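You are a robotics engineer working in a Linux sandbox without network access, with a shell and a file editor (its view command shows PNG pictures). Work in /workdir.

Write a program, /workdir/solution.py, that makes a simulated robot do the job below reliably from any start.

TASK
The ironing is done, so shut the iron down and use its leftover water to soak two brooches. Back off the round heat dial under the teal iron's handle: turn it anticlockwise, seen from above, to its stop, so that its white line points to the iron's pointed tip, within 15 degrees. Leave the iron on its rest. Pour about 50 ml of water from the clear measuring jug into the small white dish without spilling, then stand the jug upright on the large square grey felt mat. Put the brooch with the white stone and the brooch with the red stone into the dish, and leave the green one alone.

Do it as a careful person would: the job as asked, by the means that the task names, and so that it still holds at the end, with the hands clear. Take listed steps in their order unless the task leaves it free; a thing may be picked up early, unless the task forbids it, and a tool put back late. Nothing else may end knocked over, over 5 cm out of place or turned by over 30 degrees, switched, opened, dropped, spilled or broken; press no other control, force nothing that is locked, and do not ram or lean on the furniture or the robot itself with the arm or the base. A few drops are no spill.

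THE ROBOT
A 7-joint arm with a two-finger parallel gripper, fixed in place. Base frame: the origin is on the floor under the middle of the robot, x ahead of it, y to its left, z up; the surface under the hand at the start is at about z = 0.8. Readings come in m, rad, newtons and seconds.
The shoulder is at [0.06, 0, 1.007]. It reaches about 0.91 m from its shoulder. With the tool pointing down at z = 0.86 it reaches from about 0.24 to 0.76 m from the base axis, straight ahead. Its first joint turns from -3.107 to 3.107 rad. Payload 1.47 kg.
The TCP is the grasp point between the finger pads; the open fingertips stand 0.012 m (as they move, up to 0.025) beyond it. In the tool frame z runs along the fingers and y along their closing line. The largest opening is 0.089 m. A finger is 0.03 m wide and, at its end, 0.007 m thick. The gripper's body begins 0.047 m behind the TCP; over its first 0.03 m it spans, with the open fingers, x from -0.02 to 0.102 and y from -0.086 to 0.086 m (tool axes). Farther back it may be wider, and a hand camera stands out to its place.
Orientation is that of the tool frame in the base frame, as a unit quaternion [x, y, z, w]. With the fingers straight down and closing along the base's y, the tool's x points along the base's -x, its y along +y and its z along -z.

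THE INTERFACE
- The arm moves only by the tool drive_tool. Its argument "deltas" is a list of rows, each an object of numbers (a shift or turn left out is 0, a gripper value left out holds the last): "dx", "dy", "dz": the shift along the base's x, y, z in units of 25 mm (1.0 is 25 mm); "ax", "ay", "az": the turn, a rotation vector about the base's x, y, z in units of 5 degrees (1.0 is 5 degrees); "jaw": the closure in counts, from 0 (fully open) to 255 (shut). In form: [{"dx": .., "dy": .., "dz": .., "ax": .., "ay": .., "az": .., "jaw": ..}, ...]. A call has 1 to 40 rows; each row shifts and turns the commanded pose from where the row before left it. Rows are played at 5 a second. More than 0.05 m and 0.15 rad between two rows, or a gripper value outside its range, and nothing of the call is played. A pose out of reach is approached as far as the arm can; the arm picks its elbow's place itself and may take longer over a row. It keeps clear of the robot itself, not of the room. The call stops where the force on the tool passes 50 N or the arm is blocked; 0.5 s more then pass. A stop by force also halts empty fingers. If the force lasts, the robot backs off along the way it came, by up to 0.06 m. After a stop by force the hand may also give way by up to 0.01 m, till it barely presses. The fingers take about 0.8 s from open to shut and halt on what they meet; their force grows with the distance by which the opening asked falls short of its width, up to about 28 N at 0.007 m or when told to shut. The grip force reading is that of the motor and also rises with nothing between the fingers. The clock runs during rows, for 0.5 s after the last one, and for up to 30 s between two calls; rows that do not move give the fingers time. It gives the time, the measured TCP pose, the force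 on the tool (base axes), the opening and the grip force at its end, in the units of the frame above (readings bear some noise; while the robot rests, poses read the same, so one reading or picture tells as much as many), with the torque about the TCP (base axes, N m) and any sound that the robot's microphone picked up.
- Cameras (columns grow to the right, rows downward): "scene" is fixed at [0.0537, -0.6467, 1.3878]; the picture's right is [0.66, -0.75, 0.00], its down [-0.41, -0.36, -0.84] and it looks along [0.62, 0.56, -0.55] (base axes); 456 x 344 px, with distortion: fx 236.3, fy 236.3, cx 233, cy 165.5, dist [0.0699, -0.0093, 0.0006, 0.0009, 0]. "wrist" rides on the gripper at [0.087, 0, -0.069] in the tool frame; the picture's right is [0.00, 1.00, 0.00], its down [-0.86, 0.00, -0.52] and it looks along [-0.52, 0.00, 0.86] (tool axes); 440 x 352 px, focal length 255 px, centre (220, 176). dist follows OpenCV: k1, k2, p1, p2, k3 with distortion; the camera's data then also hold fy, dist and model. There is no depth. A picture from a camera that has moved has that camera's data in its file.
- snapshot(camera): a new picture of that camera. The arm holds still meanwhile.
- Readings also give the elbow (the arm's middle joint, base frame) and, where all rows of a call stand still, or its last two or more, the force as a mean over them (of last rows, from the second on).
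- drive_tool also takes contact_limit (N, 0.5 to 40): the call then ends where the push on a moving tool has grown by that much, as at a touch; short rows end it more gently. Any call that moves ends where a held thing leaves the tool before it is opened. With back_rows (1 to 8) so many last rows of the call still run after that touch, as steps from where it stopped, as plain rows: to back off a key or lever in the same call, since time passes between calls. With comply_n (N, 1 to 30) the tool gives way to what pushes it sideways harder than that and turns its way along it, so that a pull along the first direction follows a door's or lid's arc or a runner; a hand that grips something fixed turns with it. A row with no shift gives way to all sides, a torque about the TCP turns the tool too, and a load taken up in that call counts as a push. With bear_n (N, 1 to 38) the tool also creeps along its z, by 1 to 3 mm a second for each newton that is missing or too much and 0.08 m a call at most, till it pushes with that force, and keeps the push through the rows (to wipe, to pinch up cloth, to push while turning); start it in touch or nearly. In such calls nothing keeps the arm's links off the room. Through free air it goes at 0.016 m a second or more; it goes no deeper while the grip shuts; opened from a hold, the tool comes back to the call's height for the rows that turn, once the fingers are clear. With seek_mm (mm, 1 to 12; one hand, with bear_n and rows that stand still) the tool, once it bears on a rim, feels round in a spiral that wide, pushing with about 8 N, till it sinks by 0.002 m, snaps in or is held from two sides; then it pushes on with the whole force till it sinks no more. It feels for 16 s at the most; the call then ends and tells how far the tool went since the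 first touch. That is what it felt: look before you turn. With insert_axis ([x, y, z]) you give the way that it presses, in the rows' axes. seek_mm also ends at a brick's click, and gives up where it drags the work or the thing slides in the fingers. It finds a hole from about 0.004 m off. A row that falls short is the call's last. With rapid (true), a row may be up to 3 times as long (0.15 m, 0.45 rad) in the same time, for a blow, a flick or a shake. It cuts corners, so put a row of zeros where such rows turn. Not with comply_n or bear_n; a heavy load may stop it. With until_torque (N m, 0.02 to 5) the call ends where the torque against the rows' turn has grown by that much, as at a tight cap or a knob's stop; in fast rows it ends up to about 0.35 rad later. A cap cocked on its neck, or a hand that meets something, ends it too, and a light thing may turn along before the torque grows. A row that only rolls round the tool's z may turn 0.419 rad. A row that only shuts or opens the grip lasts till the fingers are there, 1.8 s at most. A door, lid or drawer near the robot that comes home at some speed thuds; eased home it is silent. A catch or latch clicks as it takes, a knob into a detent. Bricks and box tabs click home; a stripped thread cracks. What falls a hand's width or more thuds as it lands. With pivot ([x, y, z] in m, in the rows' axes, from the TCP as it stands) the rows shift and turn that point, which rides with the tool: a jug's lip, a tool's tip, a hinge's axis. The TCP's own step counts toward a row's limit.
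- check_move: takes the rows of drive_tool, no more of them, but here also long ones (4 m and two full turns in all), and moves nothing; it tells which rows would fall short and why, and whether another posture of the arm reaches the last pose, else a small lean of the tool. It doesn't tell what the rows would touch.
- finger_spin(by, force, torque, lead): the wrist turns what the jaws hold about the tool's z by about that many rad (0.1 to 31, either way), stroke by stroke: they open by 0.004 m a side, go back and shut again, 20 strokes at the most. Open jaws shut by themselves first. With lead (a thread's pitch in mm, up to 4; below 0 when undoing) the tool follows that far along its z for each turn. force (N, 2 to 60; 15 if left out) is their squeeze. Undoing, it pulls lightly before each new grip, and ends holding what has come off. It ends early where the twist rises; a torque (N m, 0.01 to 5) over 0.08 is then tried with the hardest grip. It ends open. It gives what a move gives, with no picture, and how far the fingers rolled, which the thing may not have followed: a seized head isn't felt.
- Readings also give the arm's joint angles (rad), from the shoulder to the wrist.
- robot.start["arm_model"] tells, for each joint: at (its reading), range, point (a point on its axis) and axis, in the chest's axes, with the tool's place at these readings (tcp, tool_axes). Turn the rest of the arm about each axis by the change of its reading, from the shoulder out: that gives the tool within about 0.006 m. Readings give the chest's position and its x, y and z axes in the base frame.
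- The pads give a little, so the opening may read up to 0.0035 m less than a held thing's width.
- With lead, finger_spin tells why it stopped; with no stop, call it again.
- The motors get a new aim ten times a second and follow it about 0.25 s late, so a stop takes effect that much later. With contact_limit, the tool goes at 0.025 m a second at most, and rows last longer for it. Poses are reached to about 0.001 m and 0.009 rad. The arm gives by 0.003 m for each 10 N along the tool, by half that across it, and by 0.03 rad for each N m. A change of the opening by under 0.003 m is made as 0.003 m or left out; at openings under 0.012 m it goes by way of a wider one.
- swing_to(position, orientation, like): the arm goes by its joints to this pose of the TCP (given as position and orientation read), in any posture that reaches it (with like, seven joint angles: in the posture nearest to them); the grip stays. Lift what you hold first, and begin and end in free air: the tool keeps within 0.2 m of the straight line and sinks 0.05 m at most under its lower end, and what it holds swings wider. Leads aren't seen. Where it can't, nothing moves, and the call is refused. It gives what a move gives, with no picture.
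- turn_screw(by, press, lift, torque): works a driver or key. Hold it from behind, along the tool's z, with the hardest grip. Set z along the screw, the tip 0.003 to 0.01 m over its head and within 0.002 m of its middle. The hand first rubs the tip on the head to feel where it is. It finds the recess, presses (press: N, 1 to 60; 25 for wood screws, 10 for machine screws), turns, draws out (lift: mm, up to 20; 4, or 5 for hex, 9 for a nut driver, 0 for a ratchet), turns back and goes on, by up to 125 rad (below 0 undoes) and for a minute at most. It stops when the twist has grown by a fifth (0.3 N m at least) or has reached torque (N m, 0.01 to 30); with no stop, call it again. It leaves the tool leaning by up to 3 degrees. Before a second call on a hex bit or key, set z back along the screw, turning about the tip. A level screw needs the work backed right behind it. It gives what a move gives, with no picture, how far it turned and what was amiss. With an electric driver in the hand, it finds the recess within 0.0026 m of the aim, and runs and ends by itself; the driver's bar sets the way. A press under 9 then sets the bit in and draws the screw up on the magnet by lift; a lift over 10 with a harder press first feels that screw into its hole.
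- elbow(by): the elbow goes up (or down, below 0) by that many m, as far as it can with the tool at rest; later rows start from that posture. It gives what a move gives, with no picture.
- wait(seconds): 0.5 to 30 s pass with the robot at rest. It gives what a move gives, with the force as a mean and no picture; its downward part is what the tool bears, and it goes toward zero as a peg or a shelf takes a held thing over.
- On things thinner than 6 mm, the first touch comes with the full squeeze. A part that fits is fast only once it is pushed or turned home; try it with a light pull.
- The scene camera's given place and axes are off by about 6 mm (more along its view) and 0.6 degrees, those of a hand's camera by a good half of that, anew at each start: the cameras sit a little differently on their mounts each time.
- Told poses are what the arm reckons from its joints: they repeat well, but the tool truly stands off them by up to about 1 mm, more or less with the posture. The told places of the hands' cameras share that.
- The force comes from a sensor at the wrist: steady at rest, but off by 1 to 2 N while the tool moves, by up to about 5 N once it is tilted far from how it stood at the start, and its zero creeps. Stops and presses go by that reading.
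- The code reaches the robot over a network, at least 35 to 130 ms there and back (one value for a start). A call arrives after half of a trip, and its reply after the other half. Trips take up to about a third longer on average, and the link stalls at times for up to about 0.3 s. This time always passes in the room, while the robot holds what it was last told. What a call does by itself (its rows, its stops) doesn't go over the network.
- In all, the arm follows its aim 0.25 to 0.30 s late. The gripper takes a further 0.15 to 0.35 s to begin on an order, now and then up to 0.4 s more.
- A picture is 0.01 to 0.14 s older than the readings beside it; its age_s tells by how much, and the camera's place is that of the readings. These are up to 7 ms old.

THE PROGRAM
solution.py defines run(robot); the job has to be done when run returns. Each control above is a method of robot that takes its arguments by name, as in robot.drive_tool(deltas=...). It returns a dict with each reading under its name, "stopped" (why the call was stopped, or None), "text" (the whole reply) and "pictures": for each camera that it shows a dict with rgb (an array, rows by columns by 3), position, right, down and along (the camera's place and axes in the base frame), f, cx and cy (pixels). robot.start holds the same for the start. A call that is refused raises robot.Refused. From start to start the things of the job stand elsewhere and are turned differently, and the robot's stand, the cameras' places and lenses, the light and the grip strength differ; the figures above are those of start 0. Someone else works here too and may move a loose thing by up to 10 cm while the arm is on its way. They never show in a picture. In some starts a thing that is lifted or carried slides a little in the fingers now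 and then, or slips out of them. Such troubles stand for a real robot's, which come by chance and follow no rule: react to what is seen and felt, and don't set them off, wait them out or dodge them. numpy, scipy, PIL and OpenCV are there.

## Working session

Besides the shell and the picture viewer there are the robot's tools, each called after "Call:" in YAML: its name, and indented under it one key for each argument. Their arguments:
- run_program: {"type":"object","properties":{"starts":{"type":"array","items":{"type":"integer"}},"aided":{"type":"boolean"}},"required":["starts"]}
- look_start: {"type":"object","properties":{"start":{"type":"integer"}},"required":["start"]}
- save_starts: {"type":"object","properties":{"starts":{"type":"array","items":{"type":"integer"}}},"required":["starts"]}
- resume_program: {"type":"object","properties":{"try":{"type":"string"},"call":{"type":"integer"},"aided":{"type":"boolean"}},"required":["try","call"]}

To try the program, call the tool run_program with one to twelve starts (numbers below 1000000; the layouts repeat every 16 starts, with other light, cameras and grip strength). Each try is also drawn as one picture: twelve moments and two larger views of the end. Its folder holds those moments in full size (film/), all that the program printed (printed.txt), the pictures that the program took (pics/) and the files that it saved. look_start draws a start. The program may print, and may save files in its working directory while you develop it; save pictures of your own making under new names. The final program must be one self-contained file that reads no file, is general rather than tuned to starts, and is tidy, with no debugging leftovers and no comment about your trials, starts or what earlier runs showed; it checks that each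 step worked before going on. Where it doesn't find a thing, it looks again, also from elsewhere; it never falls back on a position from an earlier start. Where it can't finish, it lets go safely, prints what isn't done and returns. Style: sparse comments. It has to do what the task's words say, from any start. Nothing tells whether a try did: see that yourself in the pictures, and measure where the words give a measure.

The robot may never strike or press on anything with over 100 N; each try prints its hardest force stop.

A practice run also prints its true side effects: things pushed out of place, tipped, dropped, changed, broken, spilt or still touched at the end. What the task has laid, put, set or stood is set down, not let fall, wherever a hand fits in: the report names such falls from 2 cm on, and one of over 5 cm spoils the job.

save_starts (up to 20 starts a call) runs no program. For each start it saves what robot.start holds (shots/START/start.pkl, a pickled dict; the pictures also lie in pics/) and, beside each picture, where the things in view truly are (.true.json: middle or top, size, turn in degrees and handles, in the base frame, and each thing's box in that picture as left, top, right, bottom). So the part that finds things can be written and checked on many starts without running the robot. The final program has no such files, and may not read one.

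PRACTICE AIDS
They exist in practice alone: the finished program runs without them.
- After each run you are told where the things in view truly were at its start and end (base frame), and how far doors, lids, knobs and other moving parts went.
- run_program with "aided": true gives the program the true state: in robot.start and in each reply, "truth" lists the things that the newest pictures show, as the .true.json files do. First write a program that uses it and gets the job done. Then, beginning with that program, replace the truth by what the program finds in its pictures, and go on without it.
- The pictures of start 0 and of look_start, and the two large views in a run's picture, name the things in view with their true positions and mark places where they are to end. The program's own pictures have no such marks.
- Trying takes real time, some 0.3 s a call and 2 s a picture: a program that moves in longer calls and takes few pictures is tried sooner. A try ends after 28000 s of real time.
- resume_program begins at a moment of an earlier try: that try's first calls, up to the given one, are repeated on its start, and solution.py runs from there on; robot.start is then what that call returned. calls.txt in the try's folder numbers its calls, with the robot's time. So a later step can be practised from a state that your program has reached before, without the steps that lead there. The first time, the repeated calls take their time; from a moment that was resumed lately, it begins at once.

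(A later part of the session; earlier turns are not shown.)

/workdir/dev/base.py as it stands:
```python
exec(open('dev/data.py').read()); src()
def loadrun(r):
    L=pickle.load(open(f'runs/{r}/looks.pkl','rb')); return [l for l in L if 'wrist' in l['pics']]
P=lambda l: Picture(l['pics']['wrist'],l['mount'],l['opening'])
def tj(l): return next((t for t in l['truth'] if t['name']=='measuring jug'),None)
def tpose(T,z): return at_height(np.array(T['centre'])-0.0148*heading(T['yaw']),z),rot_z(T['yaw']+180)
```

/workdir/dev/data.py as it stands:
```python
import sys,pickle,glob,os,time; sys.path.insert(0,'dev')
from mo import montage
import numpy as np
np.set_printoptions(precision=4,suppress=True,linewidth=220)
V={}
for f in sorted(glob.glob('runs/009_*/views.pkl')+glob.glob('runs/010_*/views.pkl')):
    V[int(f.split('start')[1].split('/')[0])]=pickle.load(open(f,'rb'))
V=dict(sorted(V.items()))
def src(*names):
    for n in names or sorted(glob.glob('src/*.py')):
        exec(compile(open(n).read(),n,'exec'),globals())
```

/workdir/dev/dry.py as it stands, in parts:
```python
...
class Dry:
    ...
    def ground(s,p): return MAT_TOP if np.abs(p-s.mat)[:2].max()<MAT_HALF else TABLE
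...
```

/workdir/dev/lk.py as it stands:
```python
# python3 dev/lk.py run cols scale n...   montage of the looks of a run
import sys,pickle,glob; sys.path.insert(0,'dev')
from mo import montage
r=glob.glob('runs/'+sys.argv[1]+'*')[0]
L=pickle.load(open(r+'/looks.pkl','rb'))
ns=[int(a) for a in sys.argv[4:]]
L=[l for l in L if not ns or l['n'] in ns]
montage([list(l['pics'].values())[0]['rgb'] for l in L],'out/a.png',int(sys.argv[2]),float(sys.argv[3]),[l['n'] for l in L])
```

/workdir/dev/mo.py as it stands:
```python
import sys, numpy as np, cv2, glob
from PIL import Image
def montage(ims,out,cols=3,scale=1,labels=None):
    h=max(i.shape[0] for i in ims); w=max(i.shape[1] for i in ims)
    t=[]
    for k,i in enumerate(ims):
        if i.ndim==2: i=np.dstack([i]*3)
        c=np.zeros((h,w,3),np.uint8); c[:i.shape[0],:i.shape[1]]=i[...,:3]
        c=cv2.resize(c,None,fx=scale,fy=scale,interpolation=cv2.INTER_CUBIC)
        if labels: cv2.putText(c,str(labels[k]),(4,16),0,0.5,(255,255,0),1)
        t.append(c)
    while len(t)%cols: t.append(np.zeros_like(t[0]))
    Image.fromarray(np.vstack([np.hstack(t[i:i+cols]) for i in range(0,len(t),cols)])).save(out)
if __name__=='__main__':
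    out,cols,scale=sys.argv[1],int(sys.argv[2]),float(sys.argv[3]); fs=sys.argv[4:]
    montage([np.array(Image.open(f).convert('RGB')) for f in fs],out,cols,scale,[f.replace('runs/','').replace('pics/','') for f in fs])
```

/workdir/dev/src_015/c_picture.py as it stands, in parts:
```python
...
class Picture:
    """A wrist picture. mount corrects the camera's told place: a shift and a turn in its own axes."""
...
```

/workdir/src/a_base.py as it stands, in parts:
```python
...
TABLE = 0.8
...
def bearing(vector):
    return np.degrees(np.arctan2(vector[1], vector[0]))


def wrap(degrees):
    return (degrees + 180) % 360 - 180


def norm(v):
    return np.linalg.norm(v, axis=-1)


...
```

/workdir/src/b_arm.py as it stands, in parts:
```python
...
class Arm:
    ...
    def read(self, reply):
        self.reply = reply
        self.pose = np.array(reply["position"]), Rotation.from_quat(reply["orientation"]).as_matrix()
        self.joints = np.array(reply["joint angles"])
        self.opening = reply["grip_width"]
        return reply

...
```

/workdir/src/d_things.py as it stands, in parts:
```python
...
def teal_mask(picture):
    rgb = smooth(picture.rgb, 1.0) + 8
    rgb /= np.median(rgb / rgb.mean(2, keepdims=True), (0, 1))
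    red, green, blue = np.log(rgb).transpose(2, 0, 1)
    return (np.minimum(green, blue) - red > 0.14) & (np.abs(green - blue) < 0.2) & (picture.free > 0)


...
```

View /workdir/out/a.png

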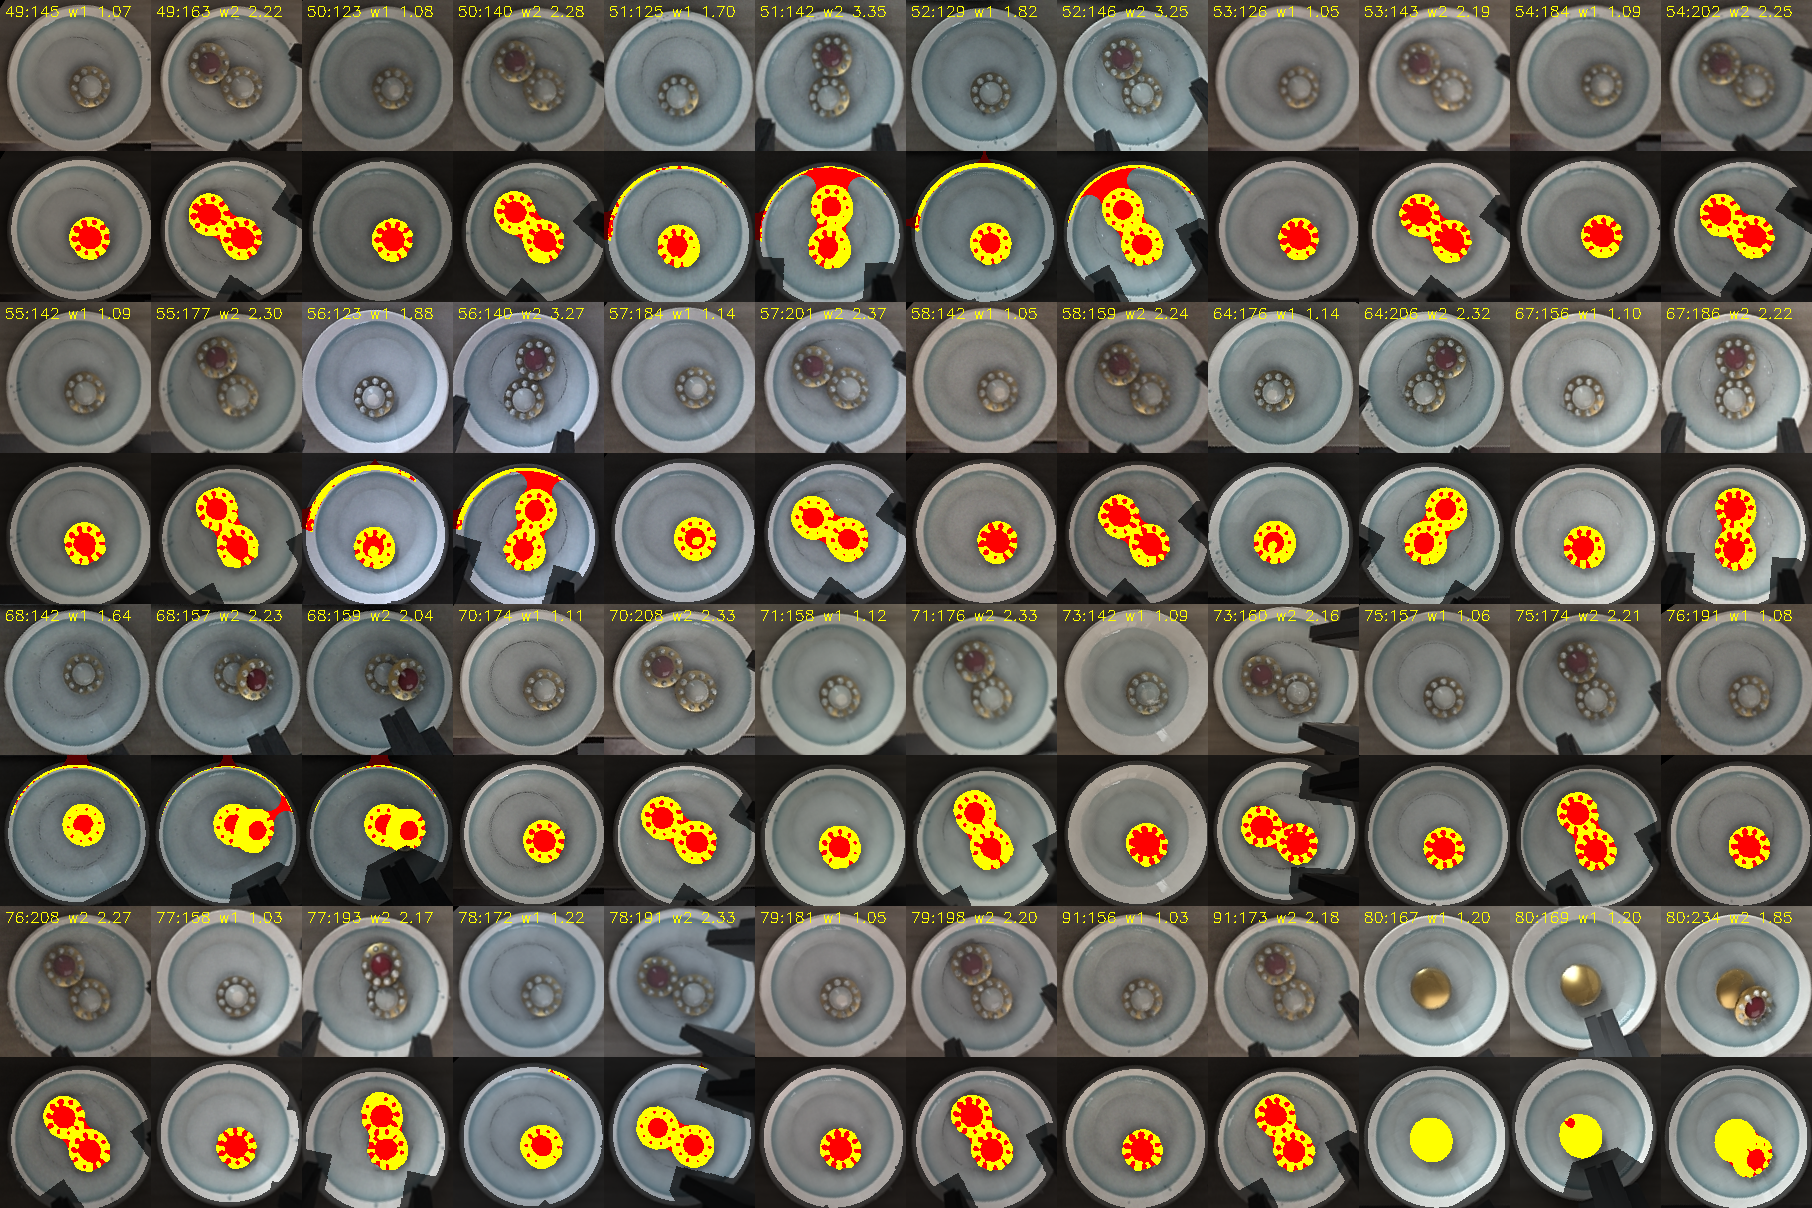

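View /workdir/out/b.png

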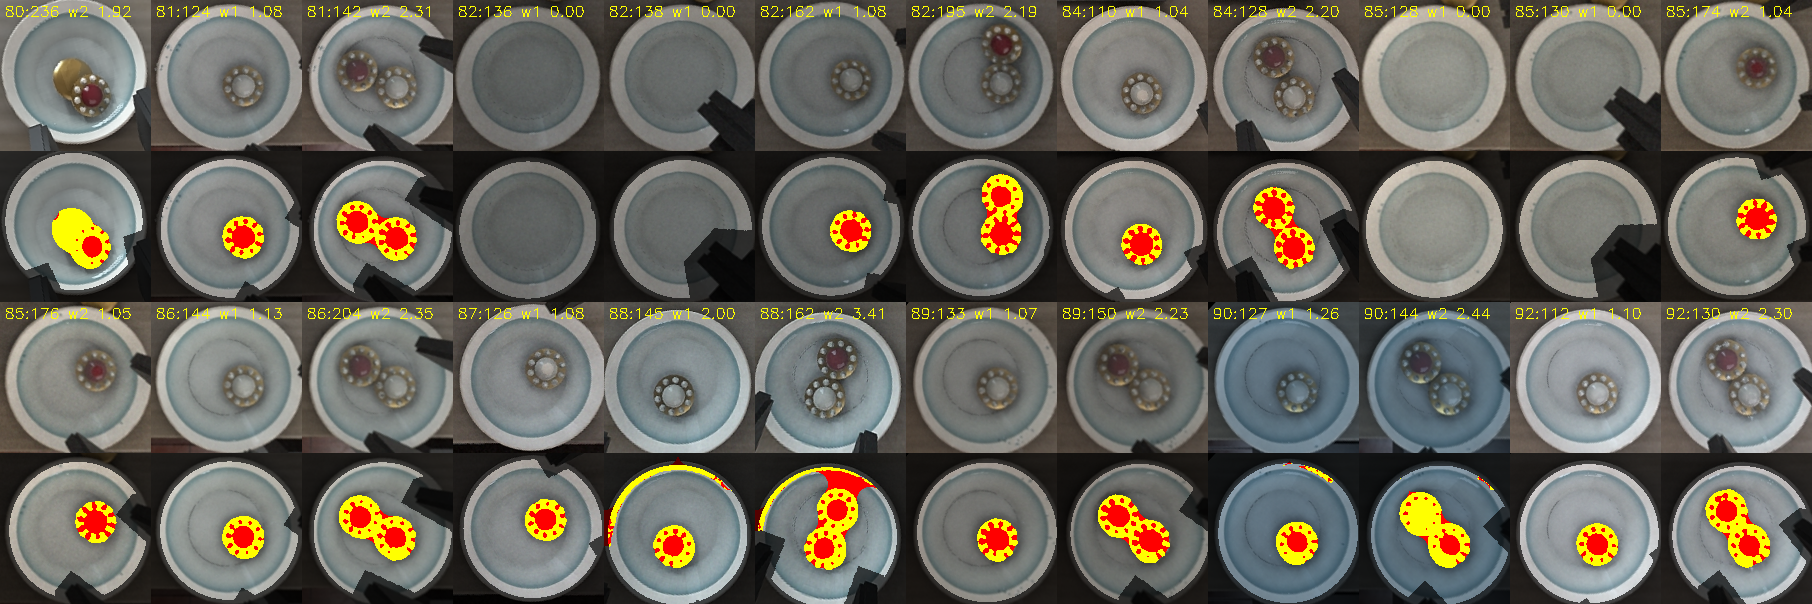

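```bash
cd /workdir; grep -v "find_mat\|find_dish\|find_jug" runs/020_start83/log.txt | cut -c1-200 | head -70; python3 dev/lk.py 020_start83 5 0.8
```

```text
  0     0 > survey
  1     4  - travel ([0.4289 0.1    1.1728], R(x>0,z[ 0.09  0.   -1.  ])) = True [0.0s]
  2     4    TRUTH: dial [0.665 0.19  0.885] now=170.0; jug [0.562 0.376 0.872] yaw=-167.0 tilt=0; dish [ 0.297 -0.014  0.812] yaw=147.0 tilt=0; brooch [0.492 0.01  0.817] yaw=-90.0 tilt=0
  3     5  - travel ([ 0.5214 -0.12    1.176 ], R(x>0,z[ 0.52  0.   -0.86])) = True [0.0s]
  4     5    TRUTH: brooch [ 0.662 -0.01   0.817] yaw=-90.0 tilt=0; brooch [ 0.722 -0.27   0.817] yaw=-90.0 tilt=0
  5     8  - travel ([0.5014 0.31   1.176 ], R(x>0,z[ 0.52  0.   -0.86])) = True [0.0s]
  6     8  - calibrate (<pic 2>, <pic 4>, <pic 6>) = ([ 0.0006 -0.0059 -0.0022 -0.001  -0.0021  0.0045], 2.689) [0.4s]
  6     8  - find_iron <pic 2> = None [0.0s]
  6     8  - find_iron <pic 4> = ([0.5155 0.1915 0.818 ], -179.6, 0.5791) [0.0s]
  6     8  - find_iron <pic 6> = ([0.8199 0.2094 0.818 ], 7.86, 0.7206) [0.0s]
  6     8  - find_brooches <pic 2> fn = ((red, [0.4938 0.0088 0.812 ], 3.477)) [0.2s]
  6     8  - find_brooches <pic 4> fn = ((green, [ 0.7246 -0.2721  0.812 ], 3.58), (red, [0.4926 0.0087 0.812 ], 3.548), (white, [ 0.6619 -0.0118  0.812 ], 2.559)) [0.2s]
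  6     8  - find_brooches <pic 6> fn = ((red, [0.4927 0.0088 0.812 ], 2.496), (white, [ 0.6638 -0.0131  0.812 ], 1.905)) [0.2s]
  6     8 < survey = None [7.3s]
  6     8 > turn_dial
  6     8  > see_dial
  6     8   - travel ([0.7393 0.1983 1.146 ], R(x>-172,z[-0.51 -0.07 -0.86])) = False [0.0s]
  7    17   - travel ([0.5014 0.31   1.176 ], R(x>0,z[ 0.52  0.   -0.86])) = True [0.0s]
  8    17   - find_iron <pic 8> = ([0.8215 0.2103 0.818 ], 7.976, 0.7183) [0.0s]
 10    23   - travel ([0.6886 0.0846 0.9274], R(x>98,z[-0.14  0.98 -0.15])) = True [0.0s]
 11    23   - find_dial <pic 11> [0.6739 0.1896 0.889 ] = ([0.6648 0.1894 0.889 ], 10) [0.1s]
 11    23  < see_dial = ([0.6648 0.1894 0.889 ], 10, 97.98) [0.2s]
 12    24  - travel ([0.6789 0.0888 0.9412], R(x>98,z[-0.14  0.98 -0.14])) = True [0.0s]
 13    25    drive_tool 3 [0.676  0.1088 0.911 ] F [ 0.3 -0.2  0.3] T [-0.07  0.    0.02] w=0.054 0.1  
 14    25  - find_dial <pic 14> [0.6648 0.1894 0.889 ] = ([0.6647 0.1898 0.889 ], 10) [0.1s]
 14    25  > wind_dial [0.6648 0.1896 0.889 ] 97.98 -2.024
 15    28     drive_tool 8 [0.6705 0.1476 0.9052] F [ 0.1 -0.1  0.2] T [-0.06  0.   -0.01] w=0.054 0.0  
 16    31     drive_tool 18 [0.6705 0.1476 0.8993] F [0.1 0.3 1.3] T [-0.08 -0.03  0.  ] w=0.054 0.0 stopped in row 12: the force on the tool changed by as much as was ask 
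 17    32     drive_tool 2 [0.6702 0.1473 0.9019] F [ 0.3 -0.2  0.4] T [-0.08  0.    0.03] w=0.054 0.1  
 18    34     drive_tool 7 [0.6674 0.1739 0.9022] F [-0.1  0.   0. ] T [-0.02  0.   -0.02] w=0.054 0.1  
 19    35     drive_tool 4 [0.6654 0.1739 0.9014] F [0.3 0.  0.3] T [-0.07  0.01  0.03] w=0.054 0.0  
 20    38     drive_tool 2 [0.665  0.174  0.9013] F [0.04 0.08 0.15] T [-0.14 -0.04 -0.01] w=0.04 16.2  
 21    40     drive_tool 8 [0.6683 0.1743 0.9019] F [-0.2 -0.4 -0.3] T [-0.22  0.04  0.01] w=0.04 16.6  
 22    43     drive_tool 2 [0.6693 0.1747 0.9007] F [ 0.26 -0.15 -0.88] T [0.02 0.01 0.  ] w=0.0536 0.0  
 23    44     drive_tool 6 [0.665  0.1743 0.9028] F [0.1 0.2 0.5] T [-0.09  0.01  0.  ] w=0.0536 0.0  
 24    47     drive_tool 2 [0.6645 0.1744 0.9024] F [-1.8   0.28  0.49] T [-0.08 -0.01  0.02] w=0.04 16.8  
 25    49     drive_tool 8 [0.6684 0.1746 0.9023] F [-3.1  1.4  0.4] T [-0.03  0.    0.  ] w=0.04 16.5  
 26    50     drive_tool 2 [0.6691 0.1737 0.9025] F [-0.92  0.41  0.32] T [-0.07 -0.01  0.  ] w=0.0544 0.1  
 27    52     drive_tool 3 [0.6679 0.1737 0.9022] F [ 0.  -0.5  0.2] T [-0.05  0.   -0.02] w=0.0544 0.0  
 27    52  < wind_dial = False [0.1s]
 28    53    drive_tool 6 [0.6726 0.1395 0.9021] F [ 0.  -0.3  0.2] T [-0.05  0.   -0.02] w=0.0544 0.1  
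 29    55    drive_tool 5 [0.6798 0.0887 0.9416] F [ 0.1  0.  -0.2] T [-0.01  0.01 -0.01] w=0.0544 0.0  
 30    55    TRUTH: dial [0.665 0.19  0.885] now=143.4
 30    55  - find_dial <pic 30> [0.6648 0.1894 0.889 ] = ([0.6651 0.1893 0.889 ], 36) [0.1s]
 30    55  > see_dial
 30    55   - travel ([0.7409 0.199  1.146 ], R(x>-172,z[-0.51 -0.07 -0.86])) = False [0.0s]
 32    61   - travel ([0.5014 0.31   1.176 ], R(x>0,z[ 0.52  0.   -0.86])) = True [0.0s]
 33    61   - find_iron <pic 33> = ([0.8199 0.2096 0.818 ], 8.186, 0.7203) [0.0s]
 35    66   - travel ([0.6875 0.0834 0.9274], R(x>98,z[-0.14  0.98 -0.15])) = True [0.0s]
 36    66   - find_dial <pic 36> [0.6724 0.1884 0.889 ] = ([0.665  0.1888 0.889 ], 36) [0.1s]
 36    66  < see_dial = ([0.665  0.1888 0.889 ], 36, 98.19) [0.2s]
 37    67  - travel ([0.6794 0.0883 0.9412], R(x>98,z[-0.14  0.98 -0.14])) = True [0.0s]
 38    68    drive_tool 3 [0.677  0.1087 0.9108] F [ 0.3 -0.1  0.2] T [-0.07  0.    0.03] w=0.0544 0.1  
 39    68  - find_dial <pic 39> [0.665  0.1888 0.889 ] = ([0.665  0.1892 0.889 ], 37) [0.1s]
 39    68  > wind_dial [0.665 0.189 0.889] 98.19 331.2
 40    71     drive_tool 8 [0.6714 0.147  0.9053] F [ 0.  -0.3  0.3] T [-0.07  0.   -0.02] w=0.0544 0.1  
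 41    74     drive_tool 18 [0.6715 0.1468 0.8991] F [0.1 0.  1.2] T [-0.06 -0.03  0.01] w=0.0544 0.1 stopped in row 13: the force on the tool changed by as much as was ask 
 42    75     drive_tool 2 [0.6713 0.1464 0.9019] F [ 0.  -0.1  0.3] T [-0.08 -0.01 -0.02] w=0.0544 0.0  
 43    77     drive_tool 7 [0.6679 0.1734 0.9021] F [-0.2 -0.2  0.3] T [-0.08 -0.01 -0.05] w=0.0544 0.1  
 44    80     drive_tool 9 [0.6618 0.1734 0.9015] F [ 0.5 -0.1  0.2] T [-0.05  0.02  0.05] w=0.0544 0.0  
 45    81     drive_tool 2 [0.6618 0.1733 0.9016] F [ 0.45 -0.09  0.26] T [-0.07  0.01  0.04] w=0.0404 18.5  
 46    85     drive_tool 17 [0.6706 0.1742 0.9016] F [1.  0.  0.8] T [-0.21  0.13 -0.07] w=0.0404 18.4  
 47    87     drive_tool 2 [0.6706 0.1742 0.9016] F [ 0.14 -0.21  0.57] T [-0.11 -0.03 -0.04] w=0.0536 0.0  
 48    90     drive_tool 15 [0.6619 0.1732 0.9019] F [ 0.2 -0.5  0.4] T [-0.08  0.01  0.02] w=0.0536 0.1  
 49    92     drive_tool 2 [0.6615 0.1734 0.9018] F [-1.32  0.18  0.47] T [-0.05  0.    0.06] w=0.04 16.2  
 50    96     drive_tool 17 [0.6708 0.1741 0.9019] F [0.5 0.3 0.8] T [-0.17 -0.03 -0.01] w=0.04 16.8  click
 51    98     drive_tool 2 [0.6707 0.1741 0.902 ] F [0.2  0.04 0.69] T [-0.11 -0.02  0.02] w=0.0536 0.0  
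 52   102     drive_tool 15 [0.6618 0.1731 0.9015] F [0.3 0.  0.3] T [-0.06  0.01  0.02] w=0.0536 0.1  
 53   103     drive_tool 2 [0.6616 0.1732 0.9015] F [ 0.29 -0.09  0.24] T [-0.05 -0.01  0.04] w=0.0404 18.5  
 54   107     drive_tool 17 [0.6706 0.1738 0.9015] F [1.8 0.3 0.8] T [-0.2   0.07  0.02] w=0.0404 18.9  
```

View /workdir/out/a.png

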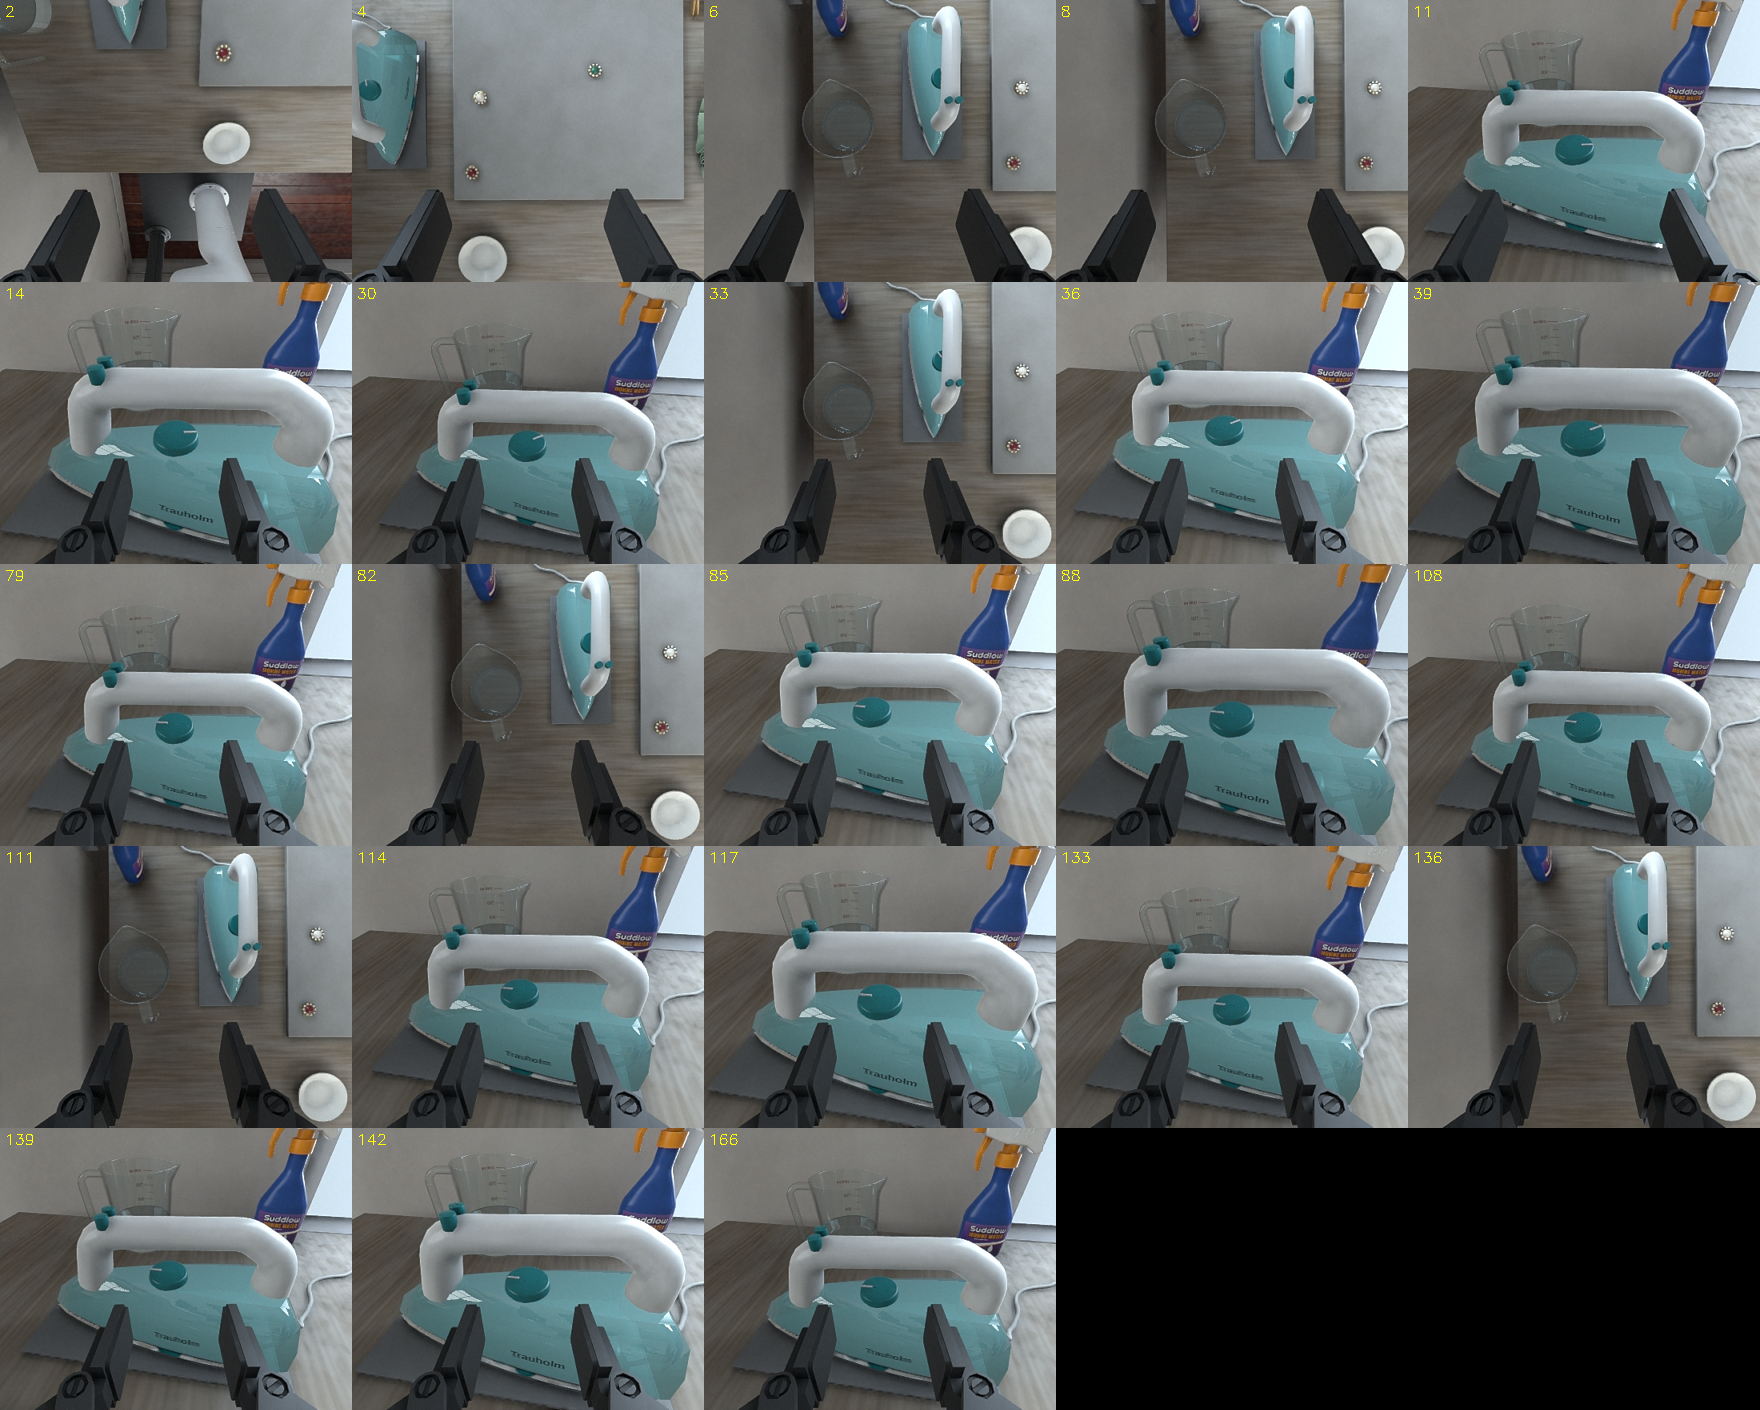

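```bash
cd /workdir; cat > /tmp/t3.py <<'E'
exec(open('dev/base.py').read())
import re
rows=[]
for d in sorted(glob.glob('runs/01[5-9]_*')+glob.glob('runs/020_*')):
    if not os.path.exists(d+'/looks.pkl'): continue
    txt=open(d+'/log.txt').read(); LL=loadrun(d[5:]); L={l['n']:l for l in LL}
    ns=[int(n) for n in re.findall(r'find_iron <pic (\d+)>',txt)][:5]
    for n in ns:
        picture=Picture(L[n]['pics']['wrist'],LL[-1]['mount'])
        teal = cv2.morphologyEx(teal_mask(picture).astype(np.uint8), cv2.MORPH_OPEN, np.ones((2, 2)))
        labels, count = ndimage.label(cv2.morphologyEx(teal, cv2.MORPH_CLOSE, np.ones((21, 21))))
        if not count: continue
        body = (labels == 1 + np.bincount(labels.ravel())[1:].argmax()) & (teal > 0)
        hull = cv2.convexHull(np.argwhere(body)[:, ::-1].astype(np.int32))
        uv = np.argwhere(cv2.fillConvexPoly(np.zeros_like(teal), hull, 1))[:, ::-1].astype(float)
        points = picture.ground(uv, TABLE + 0.035); middle = points.mean(0)
        axis = np.linalg.svd(points - middle, full_matrices=False)[2][0]
        if axis[0]>0: axis=-axis
        along = (points - middle) @ axis
        if not 0.25 < np.ptp(along) < 0.35: continue
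        e=[((along>along.max()-w).sum(),(along<along.min()+w).sum()) for w in (0.015,0.03,0.05)]
        rows.append((np.mean(along**3)/along.std()**3,*[b/a for a,b in e],wrap(bearing(axis)-180),picture.f / (picture.f + norm(uv.mean(0) - picture.centre)),n,int(d.split('start')[1])))
rows=np.array(rows); print(len(rows))
for k in range(4): print(k); print(rows[np.argsort(rows[:,k])[:8]].round(2))
print(rows[rows[:,5]>0.85][:,:6].min(0),rows[rows[:,5]>0.85][:,:6].max(0))
E
python3 /tmp/t3.py
```

```text
194
0
[[-0.01  2.68  2.24  1.83  7.86  0.72  6.   83.  ]
 [-0.01  2.61  2.21  1.81  7.98  0.72  8.   83.  ]
 [-0.01  2.78  2.28  1.86  8.19  0.72 33.   83.  ]
 [ 0.    2.59  2.17  1.79  8.16  0.71  6.   92.  ]
 [ 0.    2.6   2.12  1.75  8.35  0.75  6.   75.  ]
 [ 0.    2.53  2.13  1.79  8.26  0.72  6.   67.  ]
 [ 0.    2.48  2.11  1.77  8.01  0.72  6.   35.  ]
 [ 0.    2.71  2.23  1.82  8.12  0.72  6.   31.  ]]
1
[[ 0.19  1.68  1.79  1.79 -3.04  0.55  4.   29.  ]
 [ 0.18  1.77  1.83  1.79 -3.07  0.55  4.   27.  ]
 [ 0.18  1.78  1.81  1.77 -3.18  0.55  4.   48.  ]
 [ 0.19  1.78  1.85  1.82 -3.27  0.55  4.   39.  ]
 [ 0.19  1.79  1.79  1.75 -3.2   0.55  4.   71.  ]
 [ 0.18  1.8   1.78  1.75 -3.26  0.55  4.   11.  ]
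 [ 0.2   1.82  1.89  1.87 -3.23  0.55  4.   55.  ]
 [ 0.18  1.82  1.8   1.76 -3.29  0.55  4.   11.  ]]
2
[[ 0.17  1.83  1.77  1.71 -3.29  0.56  4.   32.  ]
 [ 0.18  1.8   1.78  1.75 -3.26  0.55  4.   11.  ]
 [ 0.19  1.79  1.79  1.75 -3.2   0.55  4.   71.  ]
 [ 0.19  1.68  1.79  1.79 -3.04  0.55  4.   29.  ]
 [ 0.18  1.82  1.8   1.76 -3.29  0.55  4.   11.  ]
 [ 0.18  1.87  1.81  1.75 -3.1   0.55  4.   52.  ]
 [ 0.18  1.78  1.81  1.77 -3.18  0.55  4.   48.  ]
 [ 0.19  1.84  1.81  1.77 -3.11  0.55  4.   22.  ]]
3
[[ 0.17  1.83  1.77  1.71 -3.29  0.56  4.   32.  ]
 [ 0.    2.24  2.    1.71  8.38  0.71  6.   28.  ]
 [ 0.17  2.02  1.83  1.71 -3.15  0.56  4.   53.  ]
 [ 0.16  2.02  1.82  1.72 -3.66  0.56  4.   54.  ]
 [ 0.15  2.13  1.92  1.72 -3.41  0.56  4.   36.  ]
 [ 0.17  2.02  1.85  1.72 -3.1   0.56  4.   75.  ]
 [ 0.17  2.01  1.84  1.73 -3.18  0.56  4.   80.  ]
 [ 0.14  2.24  1.98  1.73 -2.88  0.56  4.   78.  ]]
[ 0.3129  5.3611  4.25    3.3459 -0.0169  0.8721] [0.3454 7.407  5.2881 3.9638 0.9403 0.8994]
```

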